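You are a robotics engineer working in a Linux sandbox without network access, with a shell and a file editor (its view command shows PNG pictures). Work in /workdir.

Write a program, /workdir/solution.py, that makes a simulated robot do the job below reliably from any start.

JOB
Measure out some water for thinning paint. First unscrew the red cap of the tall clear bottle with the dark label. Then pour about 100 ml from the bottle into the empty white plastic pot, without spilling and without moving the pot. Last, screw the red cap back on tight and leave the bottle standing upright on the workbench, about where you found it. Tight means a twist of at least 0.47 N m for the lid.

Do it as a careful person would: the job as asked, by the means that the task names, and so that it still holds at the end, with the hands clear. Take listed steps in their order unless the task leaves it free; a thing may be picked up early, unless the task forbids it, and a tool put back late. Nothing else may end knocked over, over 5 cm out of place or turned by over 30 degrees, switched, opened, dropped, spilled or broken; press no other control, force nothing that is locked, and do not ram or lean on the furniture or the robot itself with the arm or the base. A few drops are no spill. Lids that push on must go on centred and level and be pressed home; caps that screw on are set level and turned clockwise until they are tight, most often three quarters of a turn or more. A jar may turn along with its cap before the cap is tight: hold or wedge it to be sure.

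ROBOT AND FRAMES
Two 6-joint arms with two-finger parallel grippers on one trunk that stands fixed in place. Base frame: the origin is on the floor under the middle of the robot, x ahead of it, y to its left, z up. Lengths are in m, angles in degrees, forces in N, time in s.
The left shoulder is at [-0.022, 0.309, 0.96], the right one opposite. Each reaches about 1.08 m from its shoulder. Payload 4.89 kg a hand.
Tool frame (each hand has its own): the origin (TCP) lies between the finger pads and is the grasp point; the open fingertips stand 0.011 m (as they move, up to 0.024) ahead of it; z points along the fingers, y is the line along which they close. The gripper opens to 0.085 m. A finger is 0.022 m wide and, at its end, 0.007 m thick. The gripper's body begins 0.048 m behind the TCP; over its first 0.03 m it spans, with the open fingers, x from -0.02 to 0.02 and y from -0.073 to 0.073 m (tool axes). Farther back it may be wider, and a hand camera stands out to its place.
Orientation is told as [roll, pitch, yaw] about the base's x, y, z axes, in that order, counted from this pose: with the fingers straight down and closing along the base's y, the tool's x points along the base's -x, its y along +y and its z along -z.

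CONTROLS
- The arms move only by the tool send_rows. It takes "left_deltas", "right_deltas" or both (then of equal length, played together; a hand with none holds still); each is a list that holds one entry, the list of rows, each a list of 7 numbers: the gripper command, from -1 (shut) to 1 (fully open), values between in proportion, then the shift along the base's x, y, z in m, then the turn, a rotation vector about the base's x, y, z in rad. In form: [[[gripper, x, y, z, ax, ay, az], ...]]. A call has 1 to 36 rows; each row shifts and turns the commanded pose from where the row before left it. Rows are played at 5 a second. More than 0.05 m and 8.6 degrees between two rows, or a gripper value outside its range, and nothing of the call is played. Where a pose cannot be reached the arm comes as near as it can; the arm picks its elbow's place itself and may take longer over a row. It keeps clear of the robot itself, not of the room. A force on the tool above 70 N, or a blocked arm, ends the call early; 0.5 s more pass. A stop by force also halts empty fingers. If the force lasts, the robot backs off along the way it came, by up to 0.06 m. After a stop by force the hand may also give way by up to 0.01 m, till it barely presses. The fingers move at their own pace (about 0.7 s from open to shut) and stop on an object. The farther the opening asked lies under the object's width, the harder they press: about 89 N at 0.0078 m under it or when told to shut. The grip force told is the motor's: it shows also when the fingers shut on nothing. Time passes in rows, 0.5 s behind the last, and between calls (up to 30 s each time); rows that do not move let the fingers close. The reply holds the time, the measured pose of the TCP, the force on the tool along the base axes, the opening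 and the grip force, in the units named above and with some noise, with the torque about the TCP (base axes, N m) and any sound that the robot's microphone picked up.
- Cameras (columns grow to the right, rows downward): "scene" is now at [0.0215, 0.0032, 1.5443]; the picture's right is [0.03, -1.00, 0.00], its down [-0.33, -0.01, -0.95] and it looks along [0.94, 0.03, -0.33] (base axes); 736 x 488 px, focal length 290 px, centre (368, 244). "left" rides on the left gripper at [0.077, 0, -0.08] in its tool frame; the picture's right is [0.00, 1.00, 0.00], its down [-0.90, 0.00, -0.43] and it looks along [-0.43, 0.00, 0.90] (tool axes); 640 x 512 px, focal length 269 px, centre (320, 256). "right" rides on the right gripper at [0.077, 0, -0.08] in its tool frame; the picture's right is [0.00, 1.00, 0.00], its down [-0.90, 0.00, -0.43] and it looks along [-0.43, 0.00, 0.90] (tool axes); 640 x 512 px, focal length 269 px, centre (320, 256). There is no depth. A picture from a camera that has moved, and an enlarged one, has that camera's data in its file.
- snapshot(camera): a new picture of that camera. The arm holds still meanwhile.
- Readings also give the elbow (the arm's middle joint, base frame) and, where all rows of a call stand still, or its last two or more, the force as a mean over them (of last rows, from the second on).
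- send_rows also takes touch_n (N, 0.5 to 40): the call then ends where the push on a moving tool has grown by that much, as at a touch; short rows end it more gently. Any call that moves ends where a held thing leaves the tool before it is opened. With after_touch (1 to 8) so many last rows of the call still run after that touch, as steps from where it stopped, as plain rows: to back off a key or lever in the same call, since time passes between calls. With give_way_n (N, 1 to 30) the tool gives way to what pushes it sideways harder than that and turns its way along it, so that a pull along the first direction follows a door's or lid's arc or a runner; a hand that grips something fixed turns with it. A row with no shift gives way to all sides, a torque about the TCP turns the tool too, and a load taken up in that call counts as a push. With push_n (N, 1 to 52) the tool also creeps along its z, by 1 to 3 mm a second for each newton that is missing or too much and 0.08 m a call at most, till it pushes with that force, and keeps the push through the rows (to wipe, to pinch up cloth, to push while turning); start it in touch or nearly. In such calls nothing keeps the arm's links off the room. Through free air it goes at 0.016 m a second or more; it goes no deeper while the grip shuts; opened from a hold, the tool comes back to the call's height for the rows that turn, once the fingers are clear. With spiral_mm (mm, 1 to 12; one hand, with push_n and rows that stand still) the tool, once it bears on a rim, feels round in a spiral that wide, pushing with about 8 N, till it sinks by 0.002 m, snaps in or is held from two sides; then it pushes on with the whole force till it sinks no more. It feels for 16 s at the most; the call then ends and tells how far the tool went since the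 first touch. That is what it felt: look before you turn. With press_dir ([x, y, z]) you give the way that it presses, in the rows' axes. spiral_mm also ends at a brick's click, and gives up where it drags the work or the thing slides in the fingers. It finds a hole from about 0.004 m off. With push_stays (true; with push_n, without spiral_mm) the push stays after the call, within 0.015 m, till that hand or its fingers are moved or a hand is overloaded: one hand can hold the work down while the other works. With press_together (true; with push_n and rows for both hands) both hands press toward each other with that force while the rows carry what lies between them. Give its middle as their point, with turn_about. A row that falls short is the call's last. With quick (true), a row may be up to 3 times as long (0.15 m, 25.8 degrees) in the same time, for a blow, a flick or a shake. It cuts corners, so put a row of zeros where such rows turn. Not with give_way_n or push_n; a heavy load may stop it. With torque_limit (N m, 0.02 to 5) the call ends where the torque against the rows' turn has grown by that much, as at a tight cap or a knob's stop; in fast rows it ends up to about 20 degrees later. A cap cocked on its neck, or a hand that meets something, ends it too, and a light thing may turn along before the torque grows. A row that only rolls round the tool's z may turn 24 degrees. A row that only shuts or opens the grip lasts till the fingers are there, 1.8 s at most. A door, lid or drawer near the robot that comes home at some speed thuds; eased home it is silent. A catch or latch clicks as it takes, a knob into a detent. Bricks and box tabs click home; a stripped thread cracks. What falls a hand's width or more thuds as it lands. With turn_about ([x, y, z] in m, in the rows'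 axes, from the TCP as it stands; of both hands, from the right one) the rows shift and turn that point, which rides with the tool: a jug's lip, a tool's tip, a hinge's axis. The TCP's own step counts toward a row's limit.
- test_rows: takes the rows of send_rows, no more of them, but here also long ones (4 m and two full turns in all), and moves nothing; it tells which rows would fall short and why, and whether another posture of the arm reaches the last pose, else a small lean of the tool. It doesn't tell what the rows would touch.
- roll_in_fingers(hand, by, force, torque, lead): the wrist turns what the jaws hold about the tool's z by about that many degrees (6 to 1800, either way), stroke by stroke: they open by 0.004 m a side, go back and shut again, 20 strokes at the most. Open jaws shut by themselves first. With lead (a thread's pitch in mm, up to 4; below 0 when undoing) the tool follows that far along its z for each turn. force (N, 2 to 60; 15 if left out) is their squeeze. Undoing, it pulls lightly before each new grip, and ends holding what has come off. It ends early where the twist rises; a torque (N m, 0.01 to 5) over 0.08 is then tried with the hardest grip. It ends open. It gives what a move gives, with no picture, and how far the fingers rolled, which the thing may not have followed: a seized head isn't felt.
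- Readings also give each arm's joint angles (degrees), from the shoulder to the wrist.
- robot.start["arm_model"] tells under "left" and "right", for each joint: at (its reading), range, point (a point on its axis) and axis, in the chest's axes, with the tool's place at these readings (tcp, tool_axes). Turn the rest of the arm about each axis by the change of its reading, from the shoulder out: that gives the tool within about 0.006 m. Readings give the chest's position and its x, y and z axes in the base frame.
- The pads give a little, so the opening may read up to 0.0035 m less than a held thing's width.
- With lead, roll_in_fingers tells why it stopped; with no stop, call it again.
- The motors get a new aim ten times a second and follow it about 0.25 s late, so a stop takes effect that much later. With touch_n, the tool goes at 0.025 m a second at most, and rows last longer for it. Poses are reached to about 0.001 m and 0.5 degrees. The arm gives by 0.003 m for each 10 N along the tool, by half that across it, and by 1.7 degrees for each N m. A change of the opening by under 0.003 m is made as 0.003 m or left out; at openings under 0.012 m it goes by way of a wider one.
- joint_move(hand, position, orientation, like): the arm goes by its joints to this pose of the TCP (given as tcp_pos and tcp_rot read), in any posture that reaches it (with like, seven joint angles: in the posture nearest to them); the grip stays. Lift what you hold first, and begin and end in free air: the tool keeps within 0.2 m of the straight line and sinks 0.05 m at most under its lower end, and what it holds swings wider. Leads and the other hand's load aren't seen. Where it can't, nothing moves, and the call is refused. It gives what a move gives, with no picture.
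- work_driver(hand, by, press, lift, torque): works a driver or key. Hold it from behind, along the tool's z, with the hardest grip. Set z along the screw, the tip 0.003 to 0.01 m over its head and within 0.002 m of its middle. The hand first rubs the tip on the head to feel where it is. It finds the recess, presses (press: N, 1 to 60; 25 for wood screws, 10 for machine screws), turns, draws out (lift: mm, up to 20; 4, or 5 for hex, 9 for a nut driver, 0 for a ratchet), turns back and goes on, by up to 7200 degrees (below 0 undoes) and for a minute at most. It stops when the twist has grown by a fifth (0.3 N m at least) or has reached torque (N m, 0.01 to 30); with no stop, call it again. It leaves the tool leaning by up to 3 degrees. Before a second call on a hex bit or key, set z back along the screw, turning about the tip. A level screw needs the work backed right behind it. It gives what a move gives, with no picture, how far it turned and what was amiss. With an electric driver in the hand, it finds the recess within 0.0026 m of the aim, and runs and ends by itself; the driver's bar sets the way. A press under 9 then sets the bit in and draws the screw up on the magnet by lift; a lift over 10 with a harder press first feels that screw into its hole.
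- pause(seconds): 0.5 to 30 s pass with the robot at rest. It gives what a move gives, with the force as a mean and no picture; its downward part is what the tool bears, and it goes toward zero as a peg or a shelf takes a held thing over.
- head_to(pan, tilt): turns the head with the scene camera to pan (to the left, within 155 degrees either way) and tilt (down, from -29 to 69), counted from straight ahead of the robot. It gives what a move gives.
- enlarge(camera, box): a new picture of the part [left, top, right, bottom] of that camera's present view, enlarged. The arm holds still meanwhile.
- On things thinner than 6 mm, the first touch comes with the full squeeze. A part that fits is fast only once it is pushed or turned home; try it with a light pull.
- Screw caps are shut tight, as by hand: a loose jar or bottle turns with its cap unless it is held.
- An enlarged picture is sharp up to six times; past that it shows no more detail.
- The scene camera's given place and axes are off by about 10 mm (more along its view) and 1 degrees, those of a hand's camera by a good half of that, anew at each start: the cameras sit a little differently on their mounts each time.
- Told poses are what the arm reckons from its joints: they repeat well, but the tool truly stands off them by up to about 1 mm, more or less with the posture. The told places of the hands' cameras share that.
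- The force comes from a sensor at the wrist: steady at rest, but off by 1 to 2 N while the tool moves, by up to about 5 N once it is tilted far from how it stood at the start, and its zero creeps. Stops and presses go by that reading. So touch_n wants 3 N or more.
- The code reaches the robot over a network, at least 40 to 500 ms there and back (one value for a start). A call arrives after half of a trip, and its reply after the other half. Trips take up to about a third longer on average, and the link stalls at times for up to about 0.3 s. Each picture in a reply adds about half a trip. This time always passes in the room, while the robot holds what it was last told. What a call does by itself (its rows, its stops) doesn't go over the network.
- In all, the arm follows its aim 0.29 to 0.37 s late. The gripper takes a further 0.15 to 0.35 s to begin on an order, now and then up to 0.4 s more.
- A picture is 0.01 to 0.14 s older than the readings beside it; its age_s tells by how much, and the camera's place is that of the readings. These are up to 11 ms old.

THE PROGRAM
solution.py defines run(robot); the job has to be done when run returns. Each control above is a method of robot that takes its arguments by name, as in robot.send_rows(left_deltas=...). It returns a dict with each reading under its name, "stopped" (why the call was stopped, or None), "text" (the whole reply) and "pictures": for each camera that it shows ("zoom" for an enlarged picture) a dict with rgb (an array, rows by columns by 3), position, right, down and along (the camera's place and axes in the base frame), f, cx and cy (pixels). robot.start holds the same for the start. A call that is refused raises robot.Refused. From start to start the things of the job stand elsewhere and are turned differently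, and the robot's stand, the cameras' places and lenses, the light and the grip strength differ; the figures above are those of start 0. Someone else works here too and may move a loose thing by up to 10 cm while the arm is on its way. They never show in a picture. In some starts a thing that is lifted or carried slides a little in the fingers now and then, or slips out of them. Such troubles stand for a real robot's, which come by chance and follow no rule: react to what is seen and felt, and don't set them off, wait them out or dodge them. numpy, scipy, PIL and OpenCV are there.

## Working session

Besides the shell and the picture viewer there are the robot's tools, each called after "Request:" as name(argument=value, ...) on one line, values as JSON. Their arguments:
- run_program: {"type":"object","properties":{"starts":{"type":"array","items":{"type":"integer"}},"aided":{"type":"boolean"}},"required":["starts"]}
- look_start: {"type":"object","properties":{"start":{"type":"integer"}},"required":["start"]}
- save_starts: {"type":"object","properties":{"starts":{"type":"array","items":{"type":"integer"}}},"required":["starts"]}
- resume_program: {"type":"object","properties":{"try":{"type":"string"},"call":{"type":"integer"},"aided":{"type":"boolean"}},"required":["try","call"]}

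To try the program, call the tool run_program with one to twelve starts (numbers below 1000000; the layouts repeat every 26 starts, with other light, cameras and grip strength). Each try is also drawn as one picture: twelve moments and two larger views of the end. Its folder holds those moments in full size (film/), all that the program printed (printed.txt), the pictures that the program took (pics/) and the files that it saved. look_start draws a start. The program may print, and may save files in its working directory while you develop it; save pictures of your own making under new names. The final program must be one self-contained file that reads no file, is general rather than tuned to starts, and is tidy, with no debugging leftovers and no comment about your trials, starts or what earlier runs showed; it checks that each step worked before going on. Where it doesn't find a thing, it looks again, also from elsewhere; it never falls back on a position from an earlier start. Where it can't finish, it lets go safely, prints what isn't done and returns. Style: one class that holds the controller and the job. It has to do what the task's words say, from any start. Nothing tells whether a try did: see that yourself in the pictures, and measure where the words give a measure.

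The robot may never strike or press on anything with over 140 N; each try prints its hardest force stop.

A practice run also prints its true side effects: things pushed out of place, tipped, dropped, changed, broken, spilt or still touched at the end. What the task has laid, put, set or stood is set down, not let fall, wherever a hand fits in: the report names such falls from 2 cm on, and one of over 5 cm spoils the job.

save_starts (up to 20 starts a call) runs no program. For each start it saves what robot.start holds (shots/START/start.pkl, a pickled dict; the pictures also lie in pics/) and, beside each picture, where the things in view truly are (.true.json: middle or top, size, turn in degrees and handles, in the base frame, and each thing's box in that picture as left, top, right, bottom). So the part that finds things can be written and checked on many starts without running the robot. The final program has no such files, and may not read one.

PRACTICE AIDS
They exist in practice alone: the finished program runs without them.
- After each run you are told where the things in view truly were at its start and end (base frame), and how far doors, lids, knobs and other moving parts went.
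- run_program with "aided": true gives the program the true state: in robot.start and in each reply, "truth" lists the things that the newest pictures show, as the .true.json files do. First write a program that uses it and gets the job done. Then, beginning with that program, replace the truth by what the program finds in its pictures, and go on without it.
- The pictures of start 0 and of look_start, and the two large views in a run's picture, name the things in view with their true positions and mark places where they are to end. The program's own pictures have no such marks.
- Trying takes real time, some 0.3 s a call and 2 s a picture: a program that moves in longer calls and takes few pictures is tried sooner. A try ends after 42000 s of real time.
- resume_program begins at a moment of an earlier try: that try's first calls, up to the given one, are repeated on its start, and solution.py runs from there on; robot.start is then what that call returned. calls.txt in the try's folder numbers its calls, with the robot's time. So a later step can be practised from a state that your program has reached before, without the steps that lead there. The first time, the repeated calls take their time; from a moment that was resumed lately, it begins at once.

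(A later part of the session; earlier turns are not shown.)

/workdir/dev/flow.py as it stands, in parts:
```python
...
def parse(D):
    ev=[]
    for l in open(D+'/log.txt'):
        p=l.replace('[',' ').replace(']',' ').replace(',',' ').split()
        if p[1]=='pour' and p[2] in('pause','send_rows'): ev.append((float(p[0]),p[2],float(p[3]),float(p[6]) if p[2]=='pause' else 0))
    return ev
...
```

View /tmp/m.png

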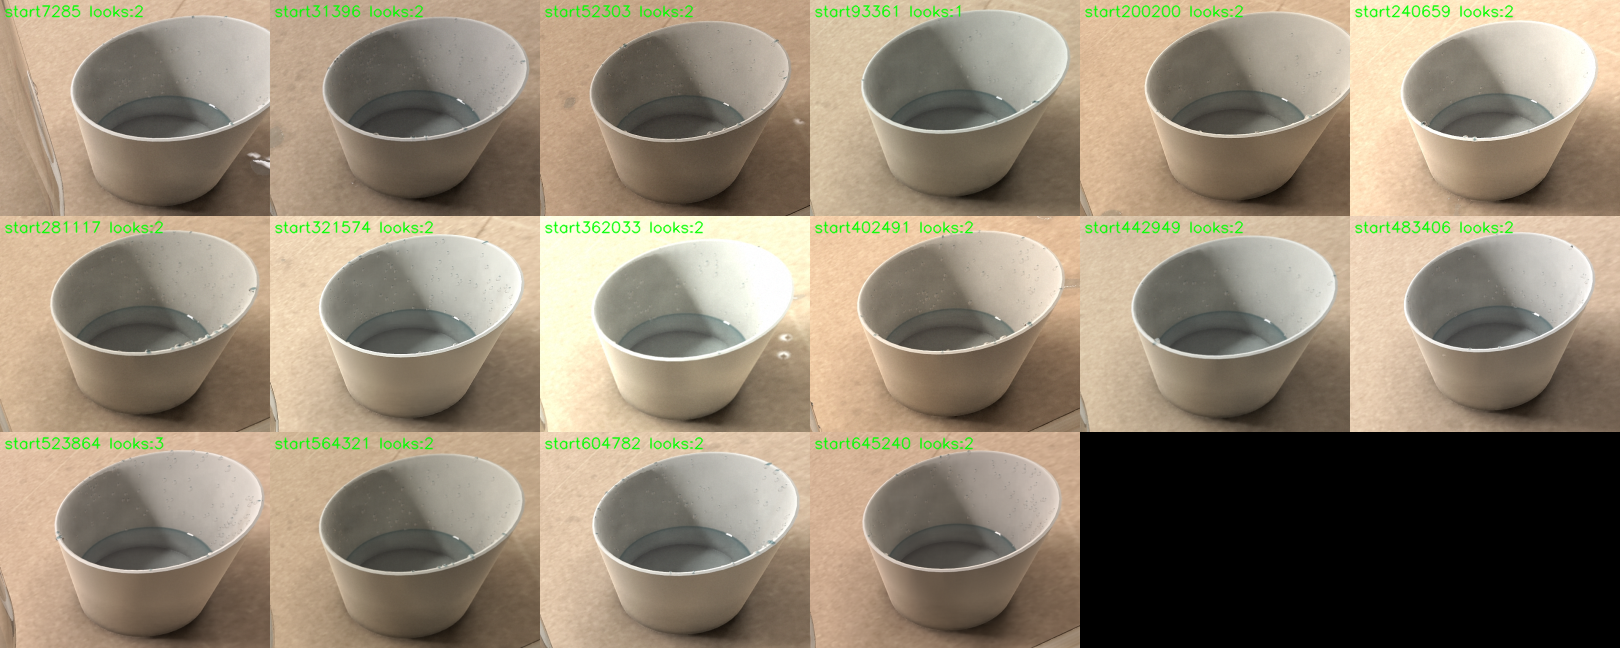

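View /tmp/m2.png

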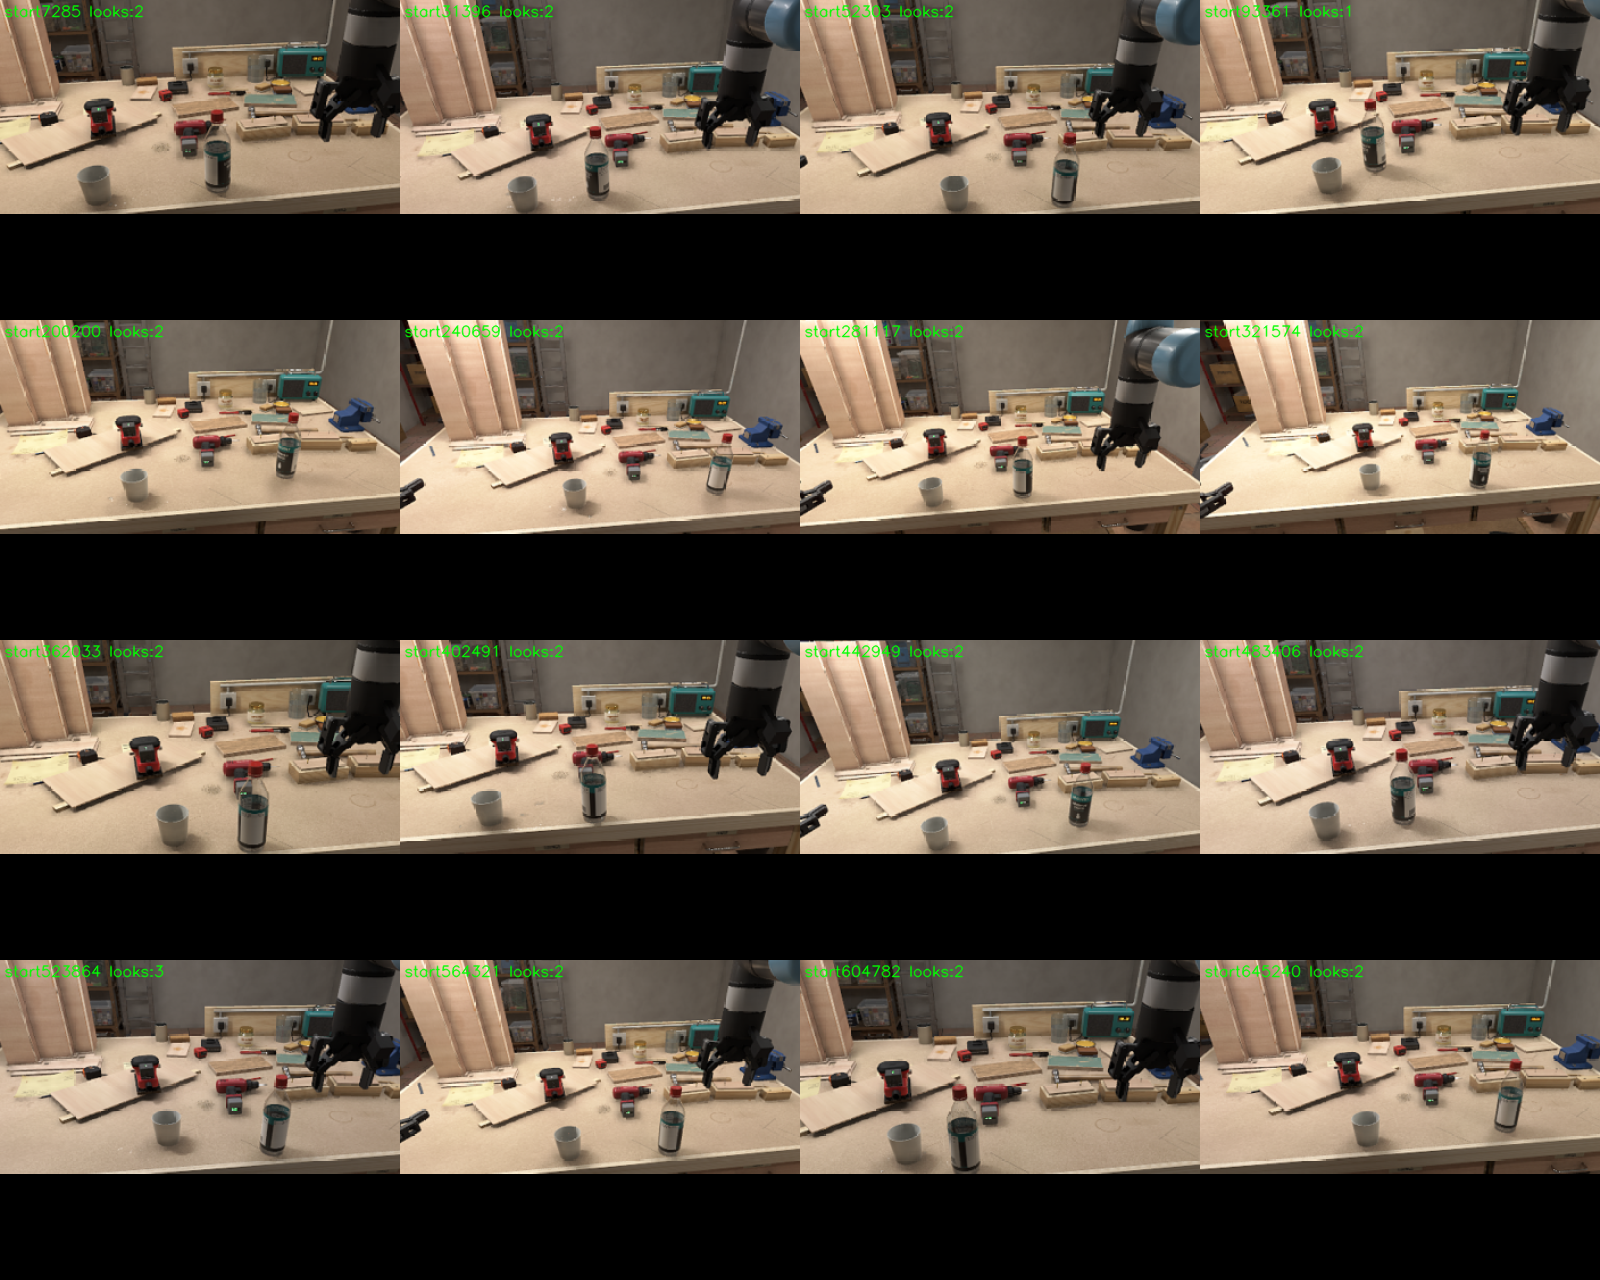

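```bash
cd /workdir && cmp solution.py dev/main_v17.py && echo same && python3 -c "import ast;ast.parse(open('solution.py').read());print('parses')" && wc -l solution.py && grep -nE "open\(|np\.load|pickle|imread|imwrite|truth|\.save\(" solution.py; grep -nE "^class |^def " solution.py
```

```text
same
parses
1159 solution.py
54:class WaterMeasurer:
1158:def run(robot):
```

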